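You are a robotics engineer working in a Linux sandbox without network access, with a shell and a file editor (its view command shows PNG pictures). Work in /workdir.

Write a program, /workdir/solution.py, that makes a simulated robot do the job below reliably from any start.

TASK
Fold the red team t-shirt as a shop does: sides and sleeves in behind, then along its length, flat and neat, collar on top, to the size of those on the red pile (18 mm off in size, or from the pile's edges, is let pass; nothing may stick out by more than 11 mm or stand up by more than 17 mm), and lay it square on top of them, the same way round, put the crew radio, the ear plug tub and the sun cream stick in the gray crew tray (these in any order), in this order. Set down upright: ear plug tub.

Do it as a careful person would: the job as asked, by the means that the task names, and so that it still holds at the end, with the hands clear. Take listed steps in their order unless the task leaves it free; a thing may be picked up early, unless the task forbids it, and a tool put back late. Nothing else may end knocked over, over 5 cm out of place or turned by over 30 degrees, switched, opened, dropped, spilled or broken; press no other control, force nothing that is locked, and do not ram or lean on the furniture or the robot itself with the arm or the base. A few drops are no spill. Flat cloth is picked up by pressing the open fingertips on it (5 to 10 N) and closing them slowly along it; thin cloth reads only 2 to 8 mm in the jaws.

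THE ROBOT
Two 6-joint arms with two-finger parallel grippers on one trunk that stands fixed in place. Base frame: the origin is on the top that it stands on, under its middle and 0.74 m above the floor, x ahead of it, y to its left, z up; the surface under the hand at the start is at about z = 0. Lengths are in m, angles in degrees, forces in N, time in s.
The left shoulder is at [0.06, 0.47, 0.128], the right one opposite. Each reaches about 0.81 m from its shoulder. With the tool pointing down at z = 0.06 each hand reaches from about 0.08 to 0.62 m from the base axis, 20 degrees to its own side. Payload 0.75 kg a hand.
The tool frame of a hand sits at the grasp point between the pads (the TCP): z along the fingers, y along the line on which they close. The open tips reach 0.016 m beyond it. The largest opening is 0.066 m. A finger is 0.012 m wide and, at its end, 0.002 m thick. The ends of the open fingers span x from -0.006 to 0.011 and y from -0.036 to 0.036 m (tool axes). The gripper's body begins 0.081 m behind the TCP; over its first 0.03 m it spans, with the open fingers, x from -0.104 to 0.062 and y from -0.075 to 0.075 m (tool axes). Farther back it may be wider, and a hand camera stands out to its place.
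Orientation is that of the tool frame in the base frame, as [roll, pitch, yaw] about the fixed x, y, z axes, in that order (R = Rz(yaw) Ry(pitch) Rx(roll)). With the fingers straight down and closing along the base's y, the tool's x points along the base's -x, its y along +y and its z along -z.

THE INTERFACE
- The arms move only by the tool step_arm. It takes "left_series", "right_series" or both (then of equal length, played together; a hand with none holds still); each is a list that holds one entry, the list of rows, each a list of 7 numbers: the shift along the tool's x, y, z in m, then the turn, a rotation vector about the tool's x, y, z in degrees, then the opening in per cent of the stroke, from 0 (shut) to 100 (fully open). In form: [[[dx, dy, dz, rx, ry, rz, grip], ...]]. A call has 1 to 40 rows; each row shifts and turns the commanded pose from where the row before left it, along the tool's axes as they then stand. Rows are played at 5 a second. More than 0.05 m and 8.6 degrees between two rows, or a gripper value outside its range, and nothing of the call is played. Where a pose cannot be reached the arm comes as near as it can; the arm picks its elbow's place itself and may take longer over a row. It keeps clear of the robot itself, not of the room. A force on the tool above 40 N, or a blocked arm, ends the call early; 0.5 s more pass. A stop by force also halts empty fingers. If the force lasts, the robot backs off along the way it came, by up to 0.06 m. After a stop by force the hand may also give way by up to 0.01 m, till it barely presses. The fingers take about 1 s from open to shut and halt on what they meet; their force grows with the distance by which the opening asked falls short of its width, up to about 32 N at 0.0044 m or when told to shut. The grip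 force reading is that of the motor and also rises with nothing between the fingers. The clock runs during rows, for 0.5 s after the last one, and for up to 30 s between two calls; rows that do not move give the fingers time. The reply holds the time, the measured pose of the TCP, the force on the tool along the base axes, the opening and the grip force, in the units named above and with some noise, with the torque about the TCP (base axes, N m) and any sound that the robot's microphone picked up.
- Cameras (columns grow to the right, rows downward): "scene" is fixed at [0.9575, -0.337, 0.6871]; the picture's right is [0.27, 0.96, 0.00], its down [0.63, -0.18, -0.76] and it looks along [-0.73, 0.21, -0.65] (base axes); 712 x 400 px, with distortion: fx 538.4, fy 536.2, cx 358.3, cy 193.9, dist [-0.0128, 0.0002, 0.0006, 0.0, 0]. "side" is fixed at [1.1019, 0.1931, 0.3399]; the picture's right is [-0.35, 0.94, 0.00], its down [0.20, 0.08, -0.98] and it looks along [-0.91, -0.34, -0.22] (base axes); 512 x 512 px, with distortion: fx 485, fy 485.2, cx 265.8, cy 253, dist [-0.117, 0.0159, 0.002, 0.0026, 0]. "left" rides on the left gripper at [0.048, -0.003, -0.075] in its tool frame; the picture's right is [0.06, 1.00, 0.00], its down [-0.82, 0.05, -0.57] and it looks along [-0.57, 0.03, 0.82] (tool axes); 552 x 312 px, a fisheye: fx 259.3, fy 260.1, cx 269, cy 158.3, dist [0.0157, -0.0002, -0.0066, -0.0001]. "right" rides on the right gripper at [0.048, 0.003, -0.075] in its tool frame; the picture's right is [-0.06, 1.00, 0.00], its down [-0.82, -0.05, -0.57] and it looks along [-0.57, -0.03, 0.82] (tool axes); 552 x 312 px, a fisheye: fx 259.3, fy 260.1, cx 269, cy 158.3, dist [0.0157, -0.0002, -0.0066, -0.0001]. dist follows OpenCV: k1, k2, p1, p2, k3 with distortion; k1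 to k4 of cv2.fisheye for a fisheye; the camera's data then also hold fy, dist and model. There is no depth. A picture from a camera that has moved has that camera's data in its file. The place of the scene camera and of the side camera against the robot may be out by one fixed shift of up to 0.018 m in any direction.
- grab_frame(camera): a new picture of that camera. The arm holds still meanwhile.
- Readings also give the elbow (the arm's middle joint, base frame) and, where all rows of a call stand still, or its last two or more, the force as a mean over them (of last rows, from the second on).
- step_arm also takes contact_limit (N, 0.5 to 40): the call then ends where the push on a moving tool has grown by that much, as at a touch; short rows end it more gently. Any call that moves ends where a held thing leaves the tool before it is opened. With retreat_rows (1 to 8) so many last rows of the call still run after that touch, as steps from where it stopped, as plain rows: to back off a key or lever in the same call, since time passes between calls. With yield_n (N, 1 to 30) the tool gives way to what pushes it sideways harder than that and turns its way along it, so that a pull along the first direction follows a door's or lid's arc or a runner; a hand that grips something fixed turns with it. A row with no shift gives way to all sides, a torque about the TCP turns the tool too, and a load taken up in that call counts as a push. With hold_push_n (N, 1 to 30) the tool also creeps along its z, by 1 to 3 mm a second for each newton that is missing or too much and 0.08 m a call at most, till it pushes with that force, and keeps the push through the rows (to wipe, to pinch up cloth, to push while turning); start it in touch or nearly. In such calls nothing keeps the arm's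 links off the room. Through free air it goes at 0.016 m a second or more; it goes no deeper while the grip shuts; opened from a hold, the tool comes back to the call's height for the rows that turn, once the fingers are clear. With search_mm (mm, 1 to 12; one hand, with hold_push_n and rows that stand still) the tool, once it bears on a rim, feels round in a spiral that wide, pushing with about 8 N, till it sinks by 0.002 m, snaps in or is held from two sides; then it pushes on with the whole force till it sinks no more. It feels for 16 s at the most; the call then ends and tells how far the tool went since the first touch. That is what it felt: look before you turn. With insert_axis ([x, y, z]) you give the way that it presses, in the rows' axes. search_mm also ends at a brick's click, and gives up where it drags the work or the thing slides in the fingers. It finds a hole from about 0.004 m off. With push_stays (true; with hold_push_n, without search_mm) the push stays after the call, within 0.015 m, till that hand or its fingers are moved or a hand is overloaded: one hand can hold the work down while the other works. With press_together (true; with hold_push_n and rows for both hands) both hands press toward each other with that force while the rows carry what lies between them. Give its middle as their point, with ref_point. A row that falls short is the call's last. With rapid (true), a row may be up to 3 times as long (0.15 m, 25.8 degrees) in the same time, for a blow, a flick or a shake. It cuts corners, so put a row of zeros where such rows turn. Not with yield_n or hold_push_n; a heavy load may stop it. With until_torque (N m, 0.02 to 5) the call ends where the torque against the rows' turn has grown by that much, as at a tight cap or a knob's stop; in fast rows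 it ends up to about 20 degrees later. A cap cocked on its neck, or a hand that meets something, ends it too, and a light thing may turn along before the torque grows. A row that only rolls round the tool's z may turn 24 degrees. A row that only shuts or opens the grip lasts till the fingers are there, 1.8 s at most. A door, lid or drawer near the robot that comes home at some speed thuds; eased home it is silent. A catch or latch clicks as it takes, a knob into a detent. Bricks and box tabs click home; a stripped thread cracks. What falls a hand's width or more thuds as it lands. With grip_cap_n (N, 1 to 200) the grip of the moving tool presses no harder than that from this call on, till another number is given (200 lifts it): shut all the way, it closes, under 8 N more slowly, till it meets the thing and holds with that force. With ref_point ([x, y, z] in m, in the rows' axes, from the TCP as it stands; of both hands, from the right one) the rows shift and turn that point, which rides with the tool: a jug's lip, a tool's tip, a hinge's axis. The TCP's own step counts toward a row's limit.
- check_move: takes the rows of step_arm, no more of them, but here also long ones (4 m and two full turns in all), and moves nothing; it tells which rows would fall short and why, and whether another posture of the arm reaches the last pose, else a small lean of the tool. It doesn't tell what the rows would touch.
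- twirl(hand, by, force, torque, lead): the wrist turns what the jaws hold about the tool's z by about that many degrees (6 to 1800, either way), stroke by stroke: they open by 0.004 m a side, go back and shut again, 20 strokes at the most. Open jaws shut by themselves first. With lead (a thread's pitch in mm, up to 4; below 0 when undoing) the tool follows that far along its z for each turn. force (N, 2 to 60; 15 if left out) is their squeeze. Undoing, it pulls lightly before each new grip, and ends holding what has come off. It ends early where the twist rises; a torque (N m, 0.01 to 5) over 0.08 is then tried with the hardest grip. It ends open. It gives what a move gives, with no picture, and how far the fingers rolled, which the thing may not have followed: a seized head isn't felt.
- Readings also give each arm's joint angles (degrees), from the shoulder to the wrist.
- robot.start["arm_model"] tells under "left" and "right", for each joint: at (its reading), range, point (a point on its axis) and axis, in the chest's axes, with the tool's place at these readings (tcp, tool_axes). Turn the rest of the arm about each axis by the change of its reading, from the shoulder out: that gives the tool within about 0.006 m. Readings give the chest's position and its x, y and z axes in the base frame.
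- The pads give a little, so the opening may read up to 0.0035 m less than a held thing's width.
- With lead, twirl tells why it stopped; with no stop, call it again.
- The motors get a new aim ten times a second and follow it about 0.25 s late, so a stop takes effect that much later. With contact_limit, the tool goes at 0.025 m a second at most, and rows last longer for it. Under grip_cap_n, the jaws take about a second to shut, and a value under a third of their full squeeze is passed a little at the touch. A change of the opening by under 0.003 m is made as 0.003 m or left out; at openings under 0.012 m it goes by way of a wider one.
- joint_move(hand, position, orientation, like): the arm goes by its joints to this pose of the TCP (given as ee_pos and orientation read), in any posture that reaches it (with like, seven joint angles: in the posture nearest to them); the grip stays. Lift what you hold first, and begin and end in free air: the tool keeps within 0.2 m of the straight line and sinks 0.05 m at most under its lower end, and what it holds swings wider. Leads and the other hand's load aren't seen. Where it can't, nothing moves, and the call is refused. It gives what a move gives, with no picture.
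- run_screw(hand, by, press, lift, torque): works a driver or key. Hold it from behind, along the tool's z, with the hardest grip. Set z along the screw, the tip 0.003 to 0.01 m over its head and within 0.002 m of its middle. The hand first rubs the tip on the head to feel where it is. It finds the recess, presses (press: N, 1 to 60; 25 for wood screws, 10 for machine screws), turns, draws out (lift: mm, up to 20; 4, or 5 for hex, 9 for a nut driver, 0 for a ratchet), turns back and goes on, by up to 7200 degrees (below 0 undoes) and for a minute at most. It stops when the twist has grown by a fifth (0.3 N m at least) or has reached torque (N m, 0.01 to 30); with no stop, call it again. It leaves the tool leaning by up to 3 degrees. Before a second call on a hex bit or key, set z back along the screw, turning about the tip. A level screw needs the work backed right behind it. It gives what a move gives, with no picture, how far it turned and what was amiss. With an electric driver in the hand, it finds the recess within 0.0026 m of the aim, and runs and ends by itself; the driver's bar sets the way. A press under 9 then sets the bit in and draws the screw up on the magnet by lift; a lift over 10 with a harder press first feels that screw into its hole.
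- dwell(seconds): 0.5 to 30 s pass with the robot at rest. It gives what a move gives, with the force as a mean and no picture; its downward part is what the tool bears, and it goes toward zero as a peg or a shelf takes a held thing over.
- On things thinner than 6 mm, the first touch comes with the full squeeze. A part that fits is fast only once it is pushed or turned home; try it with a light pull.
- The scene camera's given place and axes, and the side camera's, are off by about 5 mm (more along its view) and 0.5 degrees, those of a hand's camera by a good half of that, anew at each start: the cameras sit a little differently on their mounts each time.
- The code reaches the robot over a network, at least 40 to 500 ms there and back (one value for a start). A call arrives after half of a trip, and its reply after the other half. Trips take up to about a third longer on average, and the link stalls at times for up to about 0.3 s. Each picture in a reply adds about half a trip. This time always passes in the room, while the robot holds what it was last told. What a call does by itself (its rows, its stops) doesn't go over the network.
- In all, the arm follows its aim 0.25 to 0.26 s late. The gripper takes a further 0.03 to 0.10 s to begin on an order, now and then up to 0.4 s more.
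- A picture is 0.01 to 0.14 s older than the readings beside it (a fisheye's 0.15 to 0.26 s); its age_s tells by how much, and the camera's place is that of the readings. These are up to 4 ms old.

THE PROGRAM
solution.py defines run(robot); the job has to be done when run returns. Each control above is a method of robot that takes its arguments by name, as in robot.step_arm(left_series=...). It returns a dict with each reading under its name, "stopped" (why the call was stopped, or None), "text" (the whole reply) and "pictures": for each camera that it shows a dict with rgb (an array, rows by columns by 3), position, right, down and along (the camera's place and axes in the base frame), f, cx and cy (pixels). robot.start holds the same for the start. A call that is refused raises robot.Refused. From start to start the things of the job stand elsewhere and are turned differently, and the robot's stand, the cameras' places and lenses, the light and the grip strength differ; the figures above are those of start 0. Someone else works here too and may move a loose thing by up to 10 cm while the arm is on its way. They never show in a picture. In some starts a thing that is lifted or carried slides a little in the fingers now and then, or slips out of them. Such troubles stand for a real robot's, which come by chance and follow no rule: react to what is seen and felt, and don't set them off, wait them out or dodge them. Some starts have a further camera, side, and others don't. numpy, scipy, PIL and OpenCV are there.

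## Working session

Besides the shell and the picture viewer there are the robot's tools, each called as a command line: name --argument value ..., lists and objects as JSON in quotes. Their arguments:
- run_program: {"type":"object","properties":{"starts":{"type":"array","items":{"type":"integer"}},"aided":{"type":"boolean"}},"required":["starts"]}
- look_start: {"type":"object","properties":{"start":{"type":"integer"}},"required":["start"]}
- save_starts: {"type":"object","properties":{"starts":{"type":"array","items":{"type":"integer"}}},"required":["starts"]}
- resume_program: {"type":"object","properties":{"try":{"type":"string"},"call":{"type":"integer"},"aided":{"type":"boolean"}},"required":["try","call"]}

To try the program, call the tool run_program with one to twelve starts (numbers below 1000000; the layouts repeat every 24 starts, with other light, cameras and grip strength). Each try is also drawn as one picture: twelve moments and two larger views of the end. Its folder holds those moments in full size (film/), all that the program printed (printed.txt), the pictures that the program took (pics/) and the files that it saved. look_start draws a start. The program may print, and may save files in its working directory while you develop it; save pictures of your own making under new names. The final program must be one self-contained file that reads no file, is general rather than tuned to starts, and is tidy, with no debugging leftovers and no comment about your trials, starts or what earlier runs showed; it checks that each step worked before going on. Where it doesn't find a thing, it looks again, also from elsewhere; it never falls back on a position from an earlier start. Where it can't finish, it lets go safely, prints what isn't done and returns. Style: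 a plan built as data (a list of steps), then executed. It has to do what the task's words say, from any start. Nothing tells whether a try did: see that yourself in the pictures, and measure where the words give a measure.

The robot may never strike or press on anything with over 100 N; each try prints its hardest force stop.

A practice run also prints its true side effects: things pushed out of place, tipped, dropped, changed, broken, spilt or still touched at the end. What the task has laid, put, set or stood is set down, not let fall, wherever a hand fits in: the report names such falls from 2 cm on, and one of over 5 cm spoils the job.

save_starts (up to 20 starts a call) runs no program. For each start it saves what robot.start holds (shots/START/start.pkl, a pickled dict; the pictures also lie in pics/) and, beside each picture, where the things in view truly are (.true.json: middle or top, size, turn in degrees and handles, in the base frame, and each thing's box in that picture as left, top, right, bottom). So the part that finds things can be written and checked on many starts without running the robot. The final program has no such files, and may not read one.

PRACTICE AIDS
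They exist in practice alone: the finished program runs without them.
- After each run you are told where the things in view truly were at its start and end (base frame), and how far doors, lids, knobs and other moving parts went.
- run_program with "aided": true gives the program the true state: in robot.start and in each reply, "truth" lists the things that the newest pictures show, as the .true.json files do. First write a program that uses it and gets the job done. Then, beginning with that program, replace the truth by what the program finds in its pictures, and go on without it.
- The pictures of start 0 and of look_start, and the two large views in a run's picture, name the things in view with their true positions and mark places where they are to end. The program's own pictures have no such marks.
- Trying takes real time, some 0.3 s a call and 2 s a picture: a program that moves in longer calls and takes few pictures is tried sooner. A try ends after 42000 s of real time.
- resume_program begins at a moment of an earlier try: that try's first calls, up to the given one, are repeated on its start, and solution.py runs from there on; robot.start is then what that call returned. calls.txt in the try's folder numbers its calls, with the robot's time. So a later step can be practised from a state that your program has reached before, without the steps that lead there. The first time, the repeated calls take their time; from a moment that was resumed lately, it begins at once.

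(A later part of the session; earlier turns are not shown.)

run_program --starts '[648,649,650,651,652,653,654,655,656,657,658,659]'

```text
start 648: the program ran to its end; ended at 481 s after 273 calls; force stops 0; side effects: none; picture: runs/155_start648/film.png
truly, at the start (base frame, m): red team t-shirt middle [0.321, 0.1, 0.002], its own corners (two of the hem, then the upper outer ends) [[0.581, -0.082, 0.002], [0.581, 0.282, 0.003], [0.194, 0.374, 0.003], [0.194, -0.174, 0.003]], the middle of its top edge [0.097, 0.1, 0.002], 100% lying open; crew radio middle [0.506, -0.208, 0.015], turned 96.0 degrees; gray crew tray top [0.335, -0.3, 0.004], turned 90.0 degrees; ear plug tub middle [0.49, -0.286, 0.023], turned 103.0 degrees; sun cream stick middle [0.475, -0.392, 0.035], turned 111.0 degrees; gray crew tray middle [0.335, -0.3, 0.015], turned 90.0 degrees
truly, at the end (base frame, m): red team t-shirt middle [0.342, 0.554, 0.052], its own corners (two of the hem, then the upper outer ends) [[0.244, 0.473, 0.051], [0.224, 0.511, 0.05], [0.336, 0.476, 0.055], [0.287, 0.596, 0.053]], the middle of its top edge [0.239, 0.505, 0.051], 27% lying open; crew radio middle [0.318, -0.268, 0.019], turned 90.0 degrees; gray crew tray top [0.335, -0.3, 0.004], turned 90.0 degrees; ear plug tub middle [0.375, -0.344, 0.027], turned 62.0 degrees; sun cream stick middle [0.288, -0.348, 0.039], turned 121.0 degrees; gray crew tray middle [0.335, -0.3, 0.015], turned 90.0 degrees; folded team t-shirt middle [0.343, 0.547, 0.031], turned 118.0 degrees; folded team t-shirt middle [0.336, 0.545, 0.01], turned 118.0 degrees

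start 649: the program ran to its end; ended at 486 s after 260 calls; force stops 0; side effects: none; picture: runs/155_start649/film.png
truly, at the start (base frame, m): red team t-shirt middle [0.321, 0.05, 0.002], its own corners (two of the hem, then the upper outer ends) [[0.581, -0.132, 0.002], [0.581, 0.232, 0.003], [0.194, 0.324, 0.003], [0.194, -0.224, 0.003]], the middle of its top edge [0.097, 0.05, 0.002], 100% lying open; crew radio middle [0.417, -0.208, 0.015], turned 77.0 degrees; gray crew tray top [0.335, -0.35, 0.004], turned 90.0 degrees; ear plug tub middle [0.501, -0.335, 0.023], turned 73.0 degrees; sun cream stick middle [0.539, -0.415, 0.035], turned 76.0 degrees; folded team t-shirt middle [0.359, 0.49, 0.031], turned 91.0 degrees; folded team t-shirt middle [0.362, 0.486, 0.01], turned 89.0 degrees; gray crew tray middle [0.335, -0.35, 0.015], turned 90.0 degrees
truly, at the end (base frame, m): red team t-shirt middle [0.38, 0.49, 0.052], its own corners (two of the hem, then the upper outer ends) [[0.256, 0.435, 0.052], [0.265, 0.491, 0.056], [0.333, 0.429, 0.056], [0.334, 0.547, 0.051]], the middle of its top edge [0.266, 0.489, 0.059], 27% lying open; crew radio middle [0.321, -0.319, 0.019], turned 90.0 degrees; gray crew tray top [0.335, -0.35, 0.004], turned 90.0 degrees; ear plug tub middle [0.376, -0.395, 0.027], turned 62.0 degrees; sun cream stick middle [0.289, -0.399, 0.039], turned 97.0 degrees; folded team t-shirt middle [0.368, 0.489, 0.031], turned 94.0 degrees; gray crew tray middle [0.335, -0.35, 0.015], turned 90.0 degrees; folded team t-shirt middle [0.365, 0.485, 0.01], turned 94.0 degrees

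start 650: the program ran to its end; ended at 484 s after 269 calls; force stops 0; side effects: none; picture: runs/155_start650/film.png
truly, at the start (base frame, m): red team t-shirt middle [0.321, 0.0, 0.002], its own corners (two of the hem, then the upper outer ends) [[0.581, -0.182, 0.002], [0.581, 0.182, 0.003], [0.194, 0.274, 0.003], [0.194, -0.274, 0.003]], the middle of its top edge [0.097, 0.0, 0.002], 100% lying open; crew radio middle [0.384, -0.236, 0.015], turned 80.0 degrees; gray crew tray top [0.335, -0.4, 0.004], turned 90.0 degrees; ear plug tub middle [0.477, -0.397, 0.023], turned 66.0 degrees; sun cream stick middle [0.53, -0.316, 0.035], turned 85.0 degrees; folded team t-shirt middle [0.406, 0.4, 0.031], turned 89.0 degrees; folded team t-shirt middle [0.409, 0.398, 0.01], turned 87.0 degrees; gray crew tray middle [0.335, -0.4, 0.015], turned 90.0 degrees
truly, at the end (base frame, m): red team t-shirt middle [0.419, 0.404, 0.052], its own corners (two of the hem, then the upper outer ends) [[0.291, 0.358, 0.05], [0.293, 0.421, 0.057], [0.387, 0.339, 0.057], [0.387, 0.446, 0.051]], the middle of its top edge [0.306, 0.412, 0.054], 28% lying open; crew radio middle [0.32, -0.368, 0.019], turned 91.0 degrees; gray crew tray top [0.335, -0.4, 0.004], turned 90.0 degrees; ear plug tub middle [0.376, -0.444, 0.027], turned 107.0 degrees; sun cream stick middle [0.288, -0.447, 0.039], turned 96.0 degrees; folded team t-shirt middle [0.403, 0.406, 0.031], turned 92.0 degrees; folded team t-shirt middle [0.402, 0.406, 0.01], turned 90.0 degrees; gray crew tray middle [0.335, -0.4, 0.015], turned 90.0 degrees
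crew radio: the move ended early: stopped in row 3 (right hand): the held thing left the tool; the commanded pose is now the measured one; trying again

start 651: the program ran to its end; ended at 422 s after 248 calls; force stops 0; side effects: none; picture: runs/155_start651/film.png
truly, at the start (base frame, m): red team t-shirt middle [0.321, 0.1, 0.002], its own corners (two of the hem, then the upper outer ends) [[0.581, -0.082, 0.002], [0.581, 0.282, 0.003], [0.194, 0.374, 0.003], [0.194, -0.174, 0.003]], the middle of its top edge [0.097, 0.1, 0.002], 100% lying open; crew radio middle [0.499, -0.222, 0.015], turned 85.0 degrees; gray crew tray top [0.335, -0.3, 0.004], turned 90.0 degrees; ear plug tub middle [0.527, -0.3, 0.023], turned 117.0 degrees; sun cream stick middle [0.49, -0.369, 0.035], turned 118.0 degrees; folded team t-shirt middle [0.407, 0.472, 0.031], turned 89.0 degrees; folded team t-shirt middle [0.41, 0.47, 0.01], turned 86.0 degrees; gray crew tray middle [0.335, -0.3, 0.015], turned 90.0 degrees
truly, at the end (base frame, m): red team t-shirt middle [0.424, 0.483, 0.052], its own corners (two of the hem, then the upper outer ends) [[0.3, 0.421, 0.053], [0.306, 0.508, 0.052], [0.383, 0.415, 0.055], [0.394, 0.504, 0.05]], the middle of its top edge [0.311, 0.499, 0.052], 27% lying open; crew radio middle [0.32, -0.268, 0.019], turned 90.0 degrees; gray crew tray top [0.335, -0.3, 0.004], turned 90.0 degrees; ear plug tub middle [0.376, -0.343, 0.027], turned 106.0 degrees; sun cream stick middle [0.289, -0.348, 0.039], turned 128.0 degrees; gray crew tray middle [0.335, -0.3, 0.015], turned 90.0 degrees; folded team t-shirt middle [0.413, 0.481, 0.031], turned 91.0 degrees; folded team t-shirt middle [0.403, 0.478, 0.01],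 turned 91.0 degrees

start 652: the program ran to its end; ended at 521 s after 282 calls; force stops 0; side effects: none; picture: runs/155_start652/film.png
truly, at the start (base frame, m): red team t-shirt middle [0.321, 0.05, 0.002], its own corners (two of the hem, then the upper outer ends) [[0.581, -0.132, 0.002], [0.581, 0.232, 0.003], [0.194, 0.324, 0.003], [0.194, -0.224, 0.003]], the middle of its top edge [0.097, 0.05, 0.002], 100% lying open; crew radio middle [0.504, -0.226, 0.015], turned 84.0 degrees; gray crew tray top [0.335, -0.35, 0.004], turned 90.0 degrees; ear plug tub middle [0.504, -0.359, 0.023], turned 110.0 degrees; sun cream stick middle [0.48, -0.448, 0.035], turned 98.0 degrees; folded team t-shirt middle [0.397, 0.485, 0.031], turned 78.0 degrees; folded team t-shirt middle [0.399, 0.486, 0.01], turned 75.0 degrees; gray crew tray middle [0.335, -0.35, 0.015], turned 90.0 degrees
truly, at the end (base frame, m): red team t-shirt middle [0.405, 0.491, 0.052], its own corners (two of the hem, then the upper outer ends) [[0.277, 0.458, 0.052], [0.289, 0.514, 0.057], [0.353, 0.444, 0.055], [0.37, 0.548, 0.051]], the middle of its top edge [0.293, 0.522, 0.059], 28% lying open; crew radio middle [0.319, -0.318, 0.019], turned 90.0 degrees; gray crew tray top [0.335, -0.35, 0.004], turned 90.0 degrees; ear plug tub middle [0.377, -0.393, 0.027], turned 151.0 degrees; sun cream stick middle [0.289, -0.398, 0.039], turned 108.0 degrees; folded team t-shirt middle [0.387, 0.49, 0.031], turned 82.0 degrees; gray crew tray middle [0.335, -0.35, 0.015], turned 90.0 degrees; folded team t-shirt middle [0.388, 0.495, 0.01], turned 81.0 degrees

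start 653: the program ran to its end; ended at 452 s after 260 calls; force stops 0; side effects: none; picture: runs/155_start653/film.png
truly, at the start (base frame, m): red team t-shirt middle [0.321, 0.05, 0.002], its own corners (two of the hem, then the upper outer ends) [[0.581, -0.132, 0.002], [0.581, 0.232, 0.003], [0.194, 0.324, 0.003], [0.194, -0.224, 0.003]], the middle of its top edge [0.097, 0.05, 0.002], 100% lying open; crew radio middle [0.503, -0.244, 0.015], turned 109.0 degrees; gray crew tray top [0.335, -0.35, 0.004], turned 90.0 degrees; ear plug tub middle [0.556, -0.337, 0.023], turned 82.0 degrees; sun cream stick middle [0.512, -0.41, 0.035], turned 86.0 degrees; folded team t-shirt middle [0.386, 0.475, 0.031], turned 94.0 degrees; folded team t-shirt middle [0.386, 0.469, 0.01], turned 92.0 degrees; gray crew tray middle [0.335, -0.35, 0.015], turned 90.0 degrees
truly, at the end (base frame, m): red team t-shirt middle [0.395, 0.476, 0.052], its own corners (two of the hem, then the upper outer ends) [[0.28, 0.418, 0.052], [0.276, 0.473, 0.052], [0.355, 0.411, 0.055], [0.344, 0.531, 0.051]], the middle of its top edge [0.28, 0.455, 0.053], 27% lying open; crew radio middle [0.32, -0.318, 0.019], turned 90.0 degrees; gray crew tray top [0.335, -0.35, 0.004], turned 90.0 degrees; ear plug tub middle [0.377, -0.393, 0.027], turned 122.0 degrees; sun cream stick middle [0.29, -0.397, 0.039], turned 96.0 degrees; folded team t-shirt middle [0.384, 0.477, 0.031], turned 100.0 degrees; gray crew tray middle [0.335, -0.35, 0.015], turned 90.0 degrees; folded team t-shirt middle [0.381, 0.471, 0.01], turned 98.0 degrees

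start 654: the program ran to its end; ended at 587 s after 260 calls; force stops 0; side effects: none; picture: runs/155_start654/film.png
truly, at the start (base frame, m): red team t-shirt middle [0.321, 0.05, 0.002], its own corners (two of the hem, then the upper outer ends) [[0.581, -0.132, 0.002], [0.581, 0.232, 0.003], [0.194, 0.324, 0.003], [0.194, -0.224, 0.003]], the middle of its top edge [0.097, 0.05, 0.002], 100% lying open; crew radio middle [0.505, -0.224, 0.015], turned 74.0 degrees; gray crew tray top [0.335, -0.35, 0.004], turned 90.0 degrees; ear plug tub middle [0.508, -0.324, 0.023], turned 78.0 degrees; sun cream stick middle [0.516, -0.421, 0.035], turned 109.0 degrees; folded team t-shirt middle [0.322, 0.493, 0.031], turned 117.0 degrees; folded team t-shirt middle [0.325, 0.491, 0.01], turned 115.0 degrees; gray crew tray middle [0.335, -0.35, 0.015], turned 90.0 degrees
truly, at the end (base frame, m): red team t-shirt middle [0.327, 0.504, 0.052], its own corners (two of the hem, then the upper outer ends) [[0.238, 0.407, 0.052], [0.215, 0.459, 0.056], [0.307, 0.437, 0.056], [0.273, 0.526, 0.051]], the middle of its top edge [0.227, 0.461, 0.056], 29% lying open; crew radio middle [0.319, -0.316, 0.019], turned 90.0 degrees; gray crew tray top [0.335, -0.35, 0.004], turned 90.0 degrees; ear plug tub middle [0.376, -0.394, 0.027], turned 68.0 degrees; sun cream stick middle [0.29, -0.397, 0.039], turned 120.0 degrees; folded team t-shirt middle [0.318, 0.496, 0.031], turned 119.0 degrees; folded team t-shirt middle [0.317, 0.495, 0.01], turned 118.0 degrees; gray crew tray middle [0.335, -0.35, 0.015], turned 90.0 degrees

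start 655: the program ran to its end; ended at 506 s after 281 calls; force stops 0; side effects: none; picture: runs/155_start655/film.png
truly, at the start (base frame, m): red team t-shirt middle [0.371, 0.05, 0.002], its own corners (two of the hem, then the upper outer ends) [[0.631, -0.132, 0.002], [0.631, 0.232, 0.003], [0.244, 0.324, 0.003], [0.244, -0.224, 0.003]], the middle of its top edge [0.147, 0.05, 0.002], 100% lying open; crew radio middle [0.572, -0.248, 0.015], turned 88.0 degrees; gray crew tray top [0.385, -0.35, 0.004], turned 90.0 degrees; ear plug tub middle [0.521, -0.332, 0.023], turned 91.0 degrees; sun cream stick middle [0.578, -0.406, 0.035], turned 102.0 degrees; folded team t-shirt middle [0.373, 0.471, 0.031], turned 110.0 degrees; folded team t-shirt middle [0.375, 0.464, 0.01], turned 108.0 degrees; gray crew tray middle [0.385, -0.35, 0.015], turned 90.0 degrees
truly, at the end (base frame, m): red team t-shirt middle [0.382, 0.472, 0.051], its own corners (two of the hem, then the upper outer ends) [[0.289, 0.37, 0.052], [0.252, 0.441, 0.055], [0.366, 0.396, 0.055], [0.332, 0.501, 0.051]], the middle of its top edge [0.277, 0.437, 0.052], 28% lying open; crew radio middle [0.366, -0.32, 0.019], turned 91.0 degrees; gray crew tray top [0.385, -0.35, 0.004], turned 90.0 degrees; ear plug tub middle [0.426, -0.396, 0.027], turned 130.0 degrees; sun cream stick middle [0.339, -0.4, 0.039], turned 112.0 degrees; folded team t-shirt middle [0.373, 0.468, 0.031], turned 113.0 degrees; folded team t-shirt middle [0.372, 0.469, 0.01], turned 111.0 degrees; gray crew tray middle [0.385, -0.35, 0.015], turned 90.0 degrees

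start 656: the program ran to its end; ended at 602 s after 268 calls; force stops 0; side effects: none; picture: runs/155_start656/film.png
truly, at the start (base frame, m): red team t-shirt middle [0.321, 0.05, 0.002], its own corners (two of the hem, then the upper outer ends) [[0.581, -0.132, 0.002], [0.581, 0.232, 0.003], [0.194, 0.324, 0.003], [0.194, -0.224, 0.003]], the middle of its top edge [0.097, 0.05, 0.002], 100% lying open; crew radio middle [0.502, -0.259, 0.015], turned 82.0 degrees; gray crew tray top [0.335, -0.35, 0.004], turned 90.0 degrees; ear plug tub middle [0.541, -0.353, 0.023], turned 69.0 degrees; sun cream stick middle [0.482, -0.428, 0.035], turned 88.0 degrees; folded team t-shirt middle [0.359, 0.476, 0.031], turned 70.0 degrees; folded team t-shirt middle [0.36, 0.47, 0.01], turned 67.0 degrees; gray crew tray middle [0.335, -0.35, 0.015], turned 90.0 degrees
truly, at the end (base frame, m): red team t-shirt middle [0.369, 0.475, 0.052], its own corners (two of the hem, then the upper outer ends) [[0.24, 0.469, 0.052], [0.261, 0.521, 0.054], [0.302, 0.439, 0.061], [0.342, 0.524, 0.051]], the middle of its top edge [0.262, 0.52, 0.058], 27% lying open; crew radio middle [0.319, -0.317, 0.019], turned 90.0 degrees; gray crew tray top [0.335, -0.35, 0.004], turned 90.0 degrees; ear plug tub middle [0.375, -0.393, 0.027], turned 31.0 degrees; sun cream stick middle [0.288, -0.396, 0.039], turned 99.0 degrees; folded team t-shirt middle [0.359, 0.476, 0.031], turned 76.0 degrees; folded team t-shirt middle [0.356, 0.481, 0.01], turned 76.0 degrees; gray crew tray middle [0.335, -0.35, 0.015], turned 90.0 degrees

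start 657: the program ran to its end; ended at 549 s after 298 calls; force stops 0; side effects: te shirt is still touched; picture: runs/155_start657/film.png
truly, at the start (base frame, m): red team t-shirt middle [0.371, 0.1, 0.002], its own corners (two of the hem, then the upper outer ends) [[0.631, -0.082, 0.002], [0.631, 0.282, 0.003], [0.244, 0.374, 0.003], [0.244, -0.174, 0.003]], the middle of its top edge [0.147, 0.1, 0.002], 100% lying open; crew radio middle [0.572, -0.193, 0.015], turned 92.0 degrees; gray crew tray top [0.385, -0.3, 0.004], turned 90.0 degrees; ear plug tub middle [0.528, -0.337, 0.023], turned 80.0 degrees; sun cream stick middle [0.548, -0.406, 0.035], turned 70.0 degrees; folded team t-shirt middle [0.359, 0.529, 0.031], turned 73.0 degrees; folded team t-shirt middle [0.36, 0.527, 0.01], turned 71.0 degrees; gray crew tray middle [0.385, -0.3, 0.015], turned 90.0 degrees
truly, at the end (base frame, m): red team t-shirt middle [0.206, 0.526, 0.033], its own corners (two of the hem, then the upper outer ends) [[0.219, 0.611, 0.002], [0.243, 0.655, 0.011], [0.214, 0.55, 0.013], [0.243, 0.591, 0.007]], the middle of its top edge [0.162, 0.622, 0.009], 15% lying open; crew radio middle [0.371, -0.272, 0.019], turned 91.0 degrees; gray crew tray top [0.385, -0.3, 0.004], turned 90.0 degrees; ear plug tub middle [0.428, -0.347, 0.027], turned 120.0 degrees; sun cream stick middle [0.342, -0.351, 0.039], turned 109.0 degrees; folded team t-shirt middle [0.385, 0.53, 0.032], turned 74.0 degrees; gray crew tray middle [0.385, -0.3, 0.015], turned 90.0 degrees; folded team t-shirt middle [0.372, 0.539, 0.01], turned 73.0 degrees
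Not done: bring the shirt's edges in line with the pile's (the shirt's edges are not those of the pile)

start 658: the program ran to its end; ended at 455 s after 265 calls; force stops 0; side effects: none; picture: runs/155_start658/film.png
truly, at the start (base frame, m): red team t-shirt middle [0.321, 0.05, 0.002], its own corners (two of the hem, then the upper outer ends) [[0.581, -0.132, 0.002], [0.581, 0.232, 0.003], [0.194, 0.324, 0.003], [0.194, -0.224, 0.003]], the middle of its top edge [0.097, 0.05, 0.002], 100% lying open; crew radio middle [0.517, -0.218, 0.015], turned 97.0 degrees; gray crew tray top [0.335, -0.35, 0.004], turned 90.0 degrees; ear plug tub middle [0.475, -0.324, 0.023], turned 108.0 degrees; sun cream stick middle [0.548, -0.419, 0.035], turned 105.0 degrees; folded team t-shirt middle [0.397, 0.475, 0.031], turned 108.0 degrees; folded team t-shirt middle [0.399, 0.465, 0.01], turned 105.0 degrees; gray crew tray middle [0.335, -0.35, 0.015], turned 90.0 degrees
truly, at the end (base frame, m): red team t-shirt middle [0.405, 0.487, 0.052], its own corners (two of the hem, then the upper outer ends) [[0.3, 0.416, 0.052], [0.284, 0.466, 0.052], [0.376, 0.405, 0.056], [0.345, 0.521, 0.051]], the middle of its top edge [0.294, 0.455, 0.052], 27% lying open; crew radio middle [0.318, -0.32, 0.019], turned 91.0 degrees; gray crew tray top [0.335, -0.35, 0.004], turned 90.0 degrees; ear plug tub middle [0.376, -0.394, 0.027], turned 150.0 degrees; sun cream stick middle [0.288, -0.399, 0.039], turned 115.0 degrees; gray crew tray middle [0.335, -0.35, 0.015], turned 90.0 degrees; folded team t-shirt middle [0.403, 0.484, 0.031], turned 106.0 degrees; folded team t-shirt middle [0.391, 0.475, 0.01], turned 108.0 degrees
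crew radio: it has been moved; trying again

start 659: the program ran to its end; ended at 466 s after 260 calls; force stops 0; side effects: none; picture: runs/155_start659/film.png
truly, at the start (base frame, m): red team t-shirt middle [0.321, 0.1, 0.002], its own corners (two of the hem, then the upper outer ends) [[0.581, -0.082, 0.002], [0.581, 0.282, 0.003], [0.194, 0.374, 0.003], [0.194, -0.174, 0.003]], the middle of its top edge [0.097, 0.1, 0.002], 100% lying open; crew radio middle [0.523, -0.219, 0.015], turned 91.0 degrees; gray crew tray top [0.335, -0.3, 0.004], turned 90.0 degrees; ear plug tub middle [0.53, -0.288, 0.023], turned 92.0 degrees; sun cream stick middle [0.504, -0.351, 0.035], turned 94.0 degrees; gray crew tray middle [0.335, -0.3, 0.015], turned 90.0 degrees
truly, at the end (base frame, m): red team t-shirt middle [0.427, 0.507, 0.052], its own corners (two of the hem, then the upper outer ends) [[0.299, 0.443, 0.05], [0.301, 0.523, 0.053], [0.38, 0.459, 0.059], [0.404, 0.548, 0.051]], the middle of its top edge [0.32, 0.502, 0.048], 28% lying open; crew radio middle [0.319, -0.269, 0.019], turned 91.0 degrees; gray crew tray top [0.335, -0.3, 0.004], turned 90.0 degrees; ear plug tub middle [0.377, -0.345, 0.027], turned 82.0 degrees; sun cream stick middle [0.29, -0.349, 0.039], turned 95.0 degrees; gray crew tray middle [0.335, -0.3, 0.015], turned 90.0 degrees; folded team t-shirt middle [0.418, 0.5, 0.031], turned 95.0 degrees; folded team t-shirt middle [0.415, 0.494, 0.01], turned 95.0 degrees
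```

View /workdir/runs/155_start657/film.png

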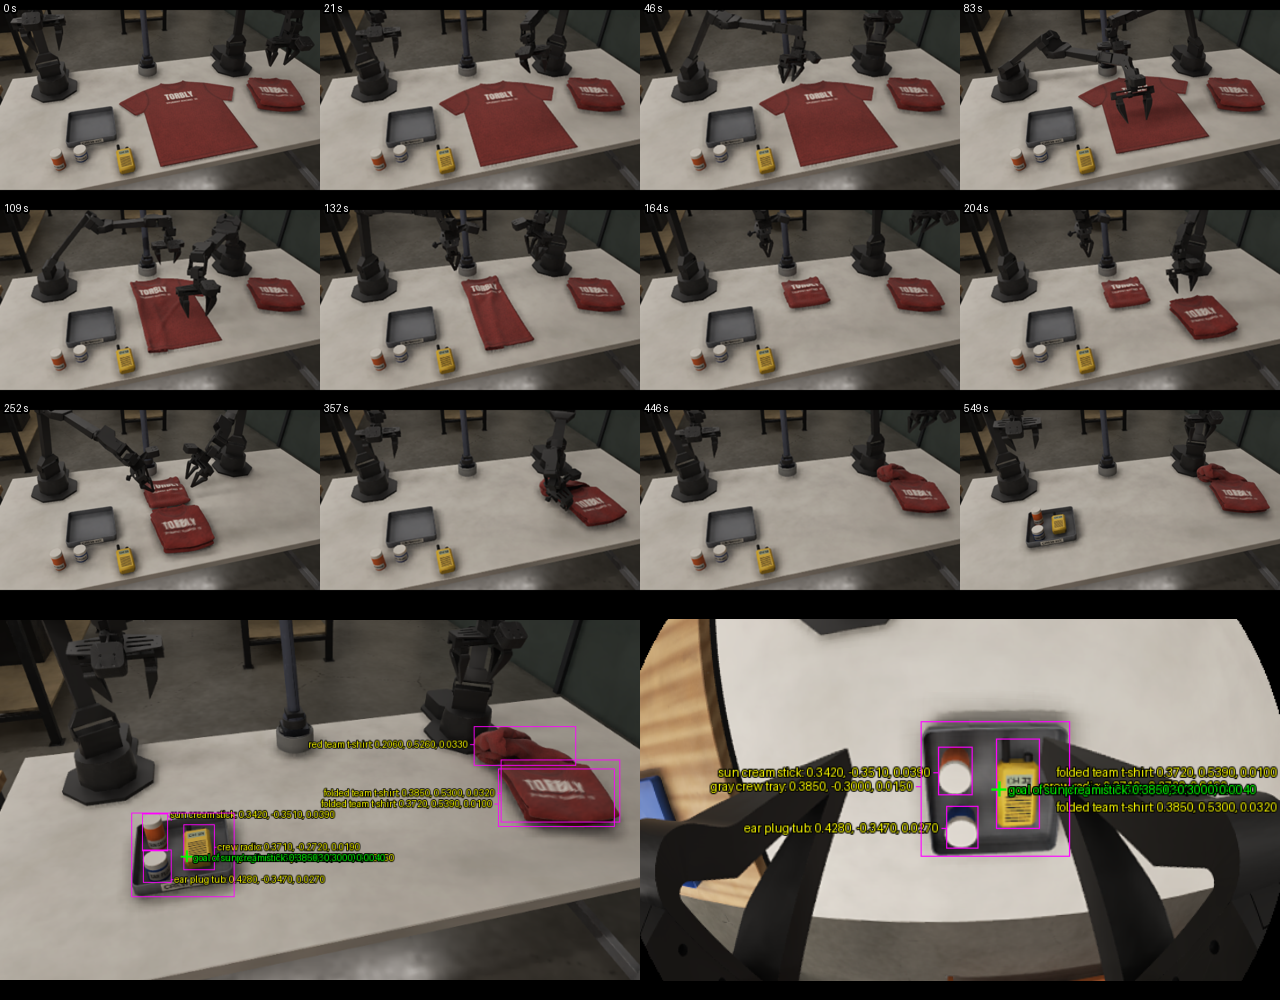

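```bash
cd /workdir; cut -c1-200 runs/155_start657/calls.txt | sed -n 120,215p; ls runs/155_start657/pics | tr '\n' ' '; export OMP_NUM_THREADS=1; time python3 dev/fu.py 155; nproc
```

```text
120 220.2 s step_arm
121 223.0 s step_arm
122 223.2 s grab_frame
123 226.5 s step_arm
124 230.0 s step_arm
125 231.5 s step_arm
126 234.2 s step_arm
127 234.5 s grab_frame
128 237.6 s step_arm
129 241.1 s step_arm
130 242.7 s step_arm
131 245.4 s step_arm
132 245.6 s grab_frame
133 247.8 s step_arm
134 251.7 s step_arm
135 251.9 s grab_frame
136 252.2 s grab_frame
137 252.4 s grab_frame
138 254.1 s step_arm
139 258.2 s step_arm
140 261.4 s step_arm
141 261.6 s grab_frame
142 261.9 s grab_frame
143 264.5 s step_arm
144 268.0 s step_arm
145 270.5 s step_arm
146 270.7 s grab_frame
147 270.9 s grab_frame
148 273.1 s step_arm
149 277.2 s step_arm
150 279.1 s step_arm
151 280.2 s step_arm
152 282.1 s step_arm
153 284.0 s step_arm
154 285.1 s step_arm
155 288.6 s step_arm
156 291.1 s step_arm
157 291.3 s grab_frame
158 291.6 s grab_frame
159 293.8 s step_arm
160 295.2 s step_arm
161 296.1 s step_arm
162 296.9 s joint_move
163 298.2 s step_arm
164 299.2 s step_arm
165 300.1 s joint_move
166 301.1 s step_arm
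167 305.1 s step_arm
168 308.6 s step_arm
169 310.1 s step_arm
170 313.8 s step_arm
171 316.1 s step_arm
172 316.3 s grab_frame
173 318.5 s step_arm
174 322.4 s step_arm
175 324.7 s step_arm
176 326.4 s step_arm
177 330.1 s step_arm
178 332.1 s step_arm
179 332.3 s grab_frame
180 337.4 s step_arm
181 340.9 s step_arm
182 342.6 s step_arm
183 347.4 s step_arm
184 347.6 s grab_frame
185 352.9 s step_arm
186 356.6 s step_arm
187 358.2 s step_arm
188 362.4 s step_arm
189 362.7 s grab_frame
190 367.8 s step_arm
191 371.2 s step_arm
192 372.7 s step_arm
193 376.4 s step_arm
194 376.6 s grab_frame
195 378.4 s step_arm
196 378.6 s grab_frame
197 380.4 s step_arm
198 380.7 s grab_frame
199 383.6 s step_arm
200 387.1 s step_arm
201 388.6 s step_arm
202 391.1 s step_arm
203 391.3 s grab_frame
204 395.4 s step_arm
205 398.9 s step_arm
206 400.3 s step_arm
207 403.8 s step_arm
208 404.0 s grab_frame
209 408.2 s step_arm
210 411.8 s step_arm
211 413.2 s step_arm
212 416.7 s step_arm
213 416.9 s grab_frame
214 418.7 s step_arm
215 418.9 s grab_frame
000_left.json 000_left.png 000_right.json 000_right.png 000_scene.json 000_scene.png 000_side.json 000_side.png 003_scene.json 003_scene.png 005_left.json 005_left.png 009_right.json 009_right.png 012_left.json 012_left.png 015_left.json 015_left.png 017_left.json 017_left.png 020_left.json 020_left.png 022_left.json 022_left.png 025_left.json 025_left.png 027_left.json 027_left.png 030_left.json 030_left.png 033_right.json 033_right.png 036_right.json 036_right.png 038_right.json 038_right.png 041_right.json 041_right.png 043_right.json 043_right.png 046_right.json 046_right.png 048_right.json 048_right.png 051_right.json 051_right.png 055_left.json 055_left.png 057_left.json 057_left.png 065_left.json 065_left.png 066_right.json 066_right.png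 068_left.json 068_left.png 069_right.json 069_right.png 070_scene.json 070_scene.png 081_left.json 081_left.png 082_right.json 082_right.png 085_right.json 085_right.png 086_left.json 086_left.png 087_scene.json 087_scene.png 098_left.json 098_left.png 099_right.json 099_right.png 101_left.json 101_left.png 102_right.json 102_right.png 103_scene.json 103_scene.png 115_left.json 115_left.png 116_right.json 116_right.png 119_left.json 119_left.png 125_left.json 125_left.png 131_left.json 131_left.png 137_left.json 137_left.png 143_left.json 143_left.png 149_left.json 149_left.png 155_left.json 155_left.png 161_left.json 161_left.png 164_left.json 164_left.png 165_right.json 165_right.png 166_scene.json 166_scene.png 170_left.json 170_left.png 171_right.json 171_right.png 176_left.json 176_left.png 177_right.json 177_right.png 188_left.json 188_left.png 189_right.json 189_right.png 205_left.json 205_left.png 212_left.json 212_left.png 218_left.json 218_left.png 224_left.json 224_left.png 230_left.json 230_left.png 232_left.json 232_left.png 234_left.json 234_left.png 239_left.json 239_left.png 245_left.json 245_left.png 250_left.json 250_left.png 252_left.json 252_left.png 255_left.json 255_left.png 260_left.json 260_left.png 266_left.json 266_left.png 268_left.json 268_left.png 270_left.json 270_left.png 273_right.json 273_right.png 275_right.json 275_right.png 277_right.json 277_right.png 279_right.json 279_right.png 282_right.json 282_right.png 285_right.json 285_right.png 288_right.json 288_right.png 290_right.json 290_right.png 296_right.json 296_right.png 298_right.json 298_right.png 301_right.json 301_right.png 304_right.json 304_right.png 307_right.json 307_right.png 309_right.json 309_right.png 315_right.json 315_right.png 317_right.json 317_right.png 320_right.json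 320_right.png 323_right.json 323_right.png 326_right.json 326_right.png 328_right.json 328_right.png 334_right.json 334_right.png 336_right.json 336_right.png 338_right.json 338_right.png 340_right.json 340_right.png 155/648 lay w215 | L[103,103,96] R[108,105,98] w211 fit u[-134,114] v[-103,101] seen 0.84
155/649 lay w213 | L[107,106,98] R[106,105,102] w213 fit u[-133,119] v[-106,104] seen 0.86
155/650 lay w214 | L[104,104,99] R[110,110,103] w214 fit u[-134,116] v[-109,103] seen 0.93
155/651 lay w214 | L[112,110,101] R[111,110,102] w223 fit u[-135,130] v[-106,107] seen 0.88
155/652 lay w223 | L[113,111,105] R[110,106,101] w223 fit u[-135,122] v[-105,109] seen 0.90
155/653 lay w214 | L[105,105,99] R[109,105,102] w214 fit u[-132,121] v[-108,104] seen 0.90
155/654 lay w219 | L[117,114,101] R[108,107,101] w225 fit u[-134,117] v[-106,107] seen 0.86
155/655 lay w220 | L[106,105,98] R[113,105,101] w219 fit u[-135,112] v[-103,104] seen 0.94
155/656 lay w231 | L[110,106,101] R[106,102,103] w216 fit u[-135,119] v[-101,106] seen 0.88
155/657 lay w266 | L[160,105,95] R[105,104,103] w265 fit u[-140,91] v[-104,105] seen 0.90
155/658 lay w211 | L[108,106,100] R[106,104,98] w214 fit u[-135,126] v[-100,106] seen 0.86
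155/659 lay w224 | L[115,112,101] R[108,104,97] w223 fit u[-135,115] v[-109,106] seen 0.87
1
real	0m26.734s
user	0m48.196s
sys	0m2.776s
```

```bash
cd /workdir; python3 - <<'E'
import cv2,numpy as np
n='164_left 165_right 166_scene 170_left 171_right 176_left 177_right 188_left 189_right 205_left 212_left 218_left'.split()
ims=[]
for k in n:
    im=cv2.resize(cv2.imread(f'runs/155_start657/pics/{k}.png'),(552,312)); im=np.clip(255*(im/255.)**.75,0,255).astype(np.uint8); cv2.putText(im,k,(3,15),0,.5,(0,255,255),1); ims.append(im)
cv2.imwrite('view/a.png',np.vstack([np.hstack(ims[i:i+3]) for i in range(0,12,3)]))
E
cat dev/rp.py | head -50
```

```text
# offline replay of an unaided run: load(d) -> rig, views (calibrated)
import glob, json, sys, os, pickle
sys.path.insert(0,'/workdir/dev')
exec(''.join(open(f).read() for f in sorted(glob.glob('/workdir/src/[0-9]*.py'))))
np.set_printoptions(linewidth=200, suppress=True, precision=3)
def mount(h):
    s = 1 if h == 'left' else -1
    r = unit(np.array([0.06*s, .9982, 0])); a = unit(np.array([-.5732, .0345*s, .8188])); a = unit(a - r*(a@r))
    return np.array([.0475, -.003*s, -.075]), np.column_stack([r, np.cross(a, r), a])
class FakeRig:
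    def __init__(s):
        s.arms = {n: Arm(n) for n in HANDS}; s.scene_errors = np.zeros(6); s.reply = {}
        for a in s.arms.values(): a.pose = a.rest_pose
def load(d):
    rig = FakeRig(); views = []
    for f in sorted(glob.glob(d + '/pics/*.png')):
        n, cam = os.path.basename(f)[:-4].split('_')
        if n == '000' or cam == 'side': continue
        p = json.load(open(f[:-4] + '.json')); p['rgb'] = cv2.imread(f)[:, :, ::-1].copy()
        if cam in HANDS:
            mp, mA = mount(cam); A = np.column_stack([p['right'], p['down'], p['along']]); U, _, Vt = np.linalg.svd(A); T = U @ Vt @ mA.T
            rig.reply = {cam + '_ee_pos': np.array(p['position']) - T @ mp, cam + '_orientation': Rotation.from_matrix(T).as_euler('xyz', degrees=True)}
        v = View(rig, cam, p); v.n = int(n); views.append(v)
    cf = d + '/cal.pkl'
    if os.path.exists(cf): rig.scene_errors, rig.arms['left'].errors, rig.arms['right'].errors, rig.open = pickle.load(open(cf, 'rb'))
    else:
        rough, _ = match_outline(views[:3], RED, Shirt(Frame(0, 0, 0)).own_outline(), range(-30, 31, 3))
        rig.open = astuple(calibrate(rig, views[:19], rough))
        pickle.dump((rig.scene_errors, rig.arms['left'].errors, rig.arms['right'].errors, rig.open), open(cf, 'wb'))
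    return rig, views
def cam(v):
    p, A = v.place(); c = dict(v.picture); c['position'] = p; c['right'], c['down'], c['along'] = A.T; c['name'] = v.camera; return c
def tip(v):
    tcp, A = v.rig.arms[v.camera].true_tcp(v.joints); return tcp + TIP * A[:, 2], np.degrees(np.arctan2(-A[0, 1], A[1, 1]))
def mm(x): return np.round(np.asarray(x, float) * 1e3).astype(int).tolist()
def fr(f): return f'({f.x*1e3:.0f},{f.y*1e3:.0f},{f.yaw:.1f})' if f else 'None'
def sh(s): return f'{fr(s.frame)} len {s.length*1e3:.0f} skew {s.skew*1e3:.0f} ' + ' '.join(f'{k}:{mm(v)}' for k, v in s.edges.items())
if __name__ == '__main__':
    rig, views = load(glob.glob('/workdir/runs/' + sys.argv[1] + '*')[0]); print(rig.open)
    for v in views[19:]:
        if v.camera in HANDS: t, y = tip(v); print(v.n, v.camera, mm(t), round(y, 1))
```

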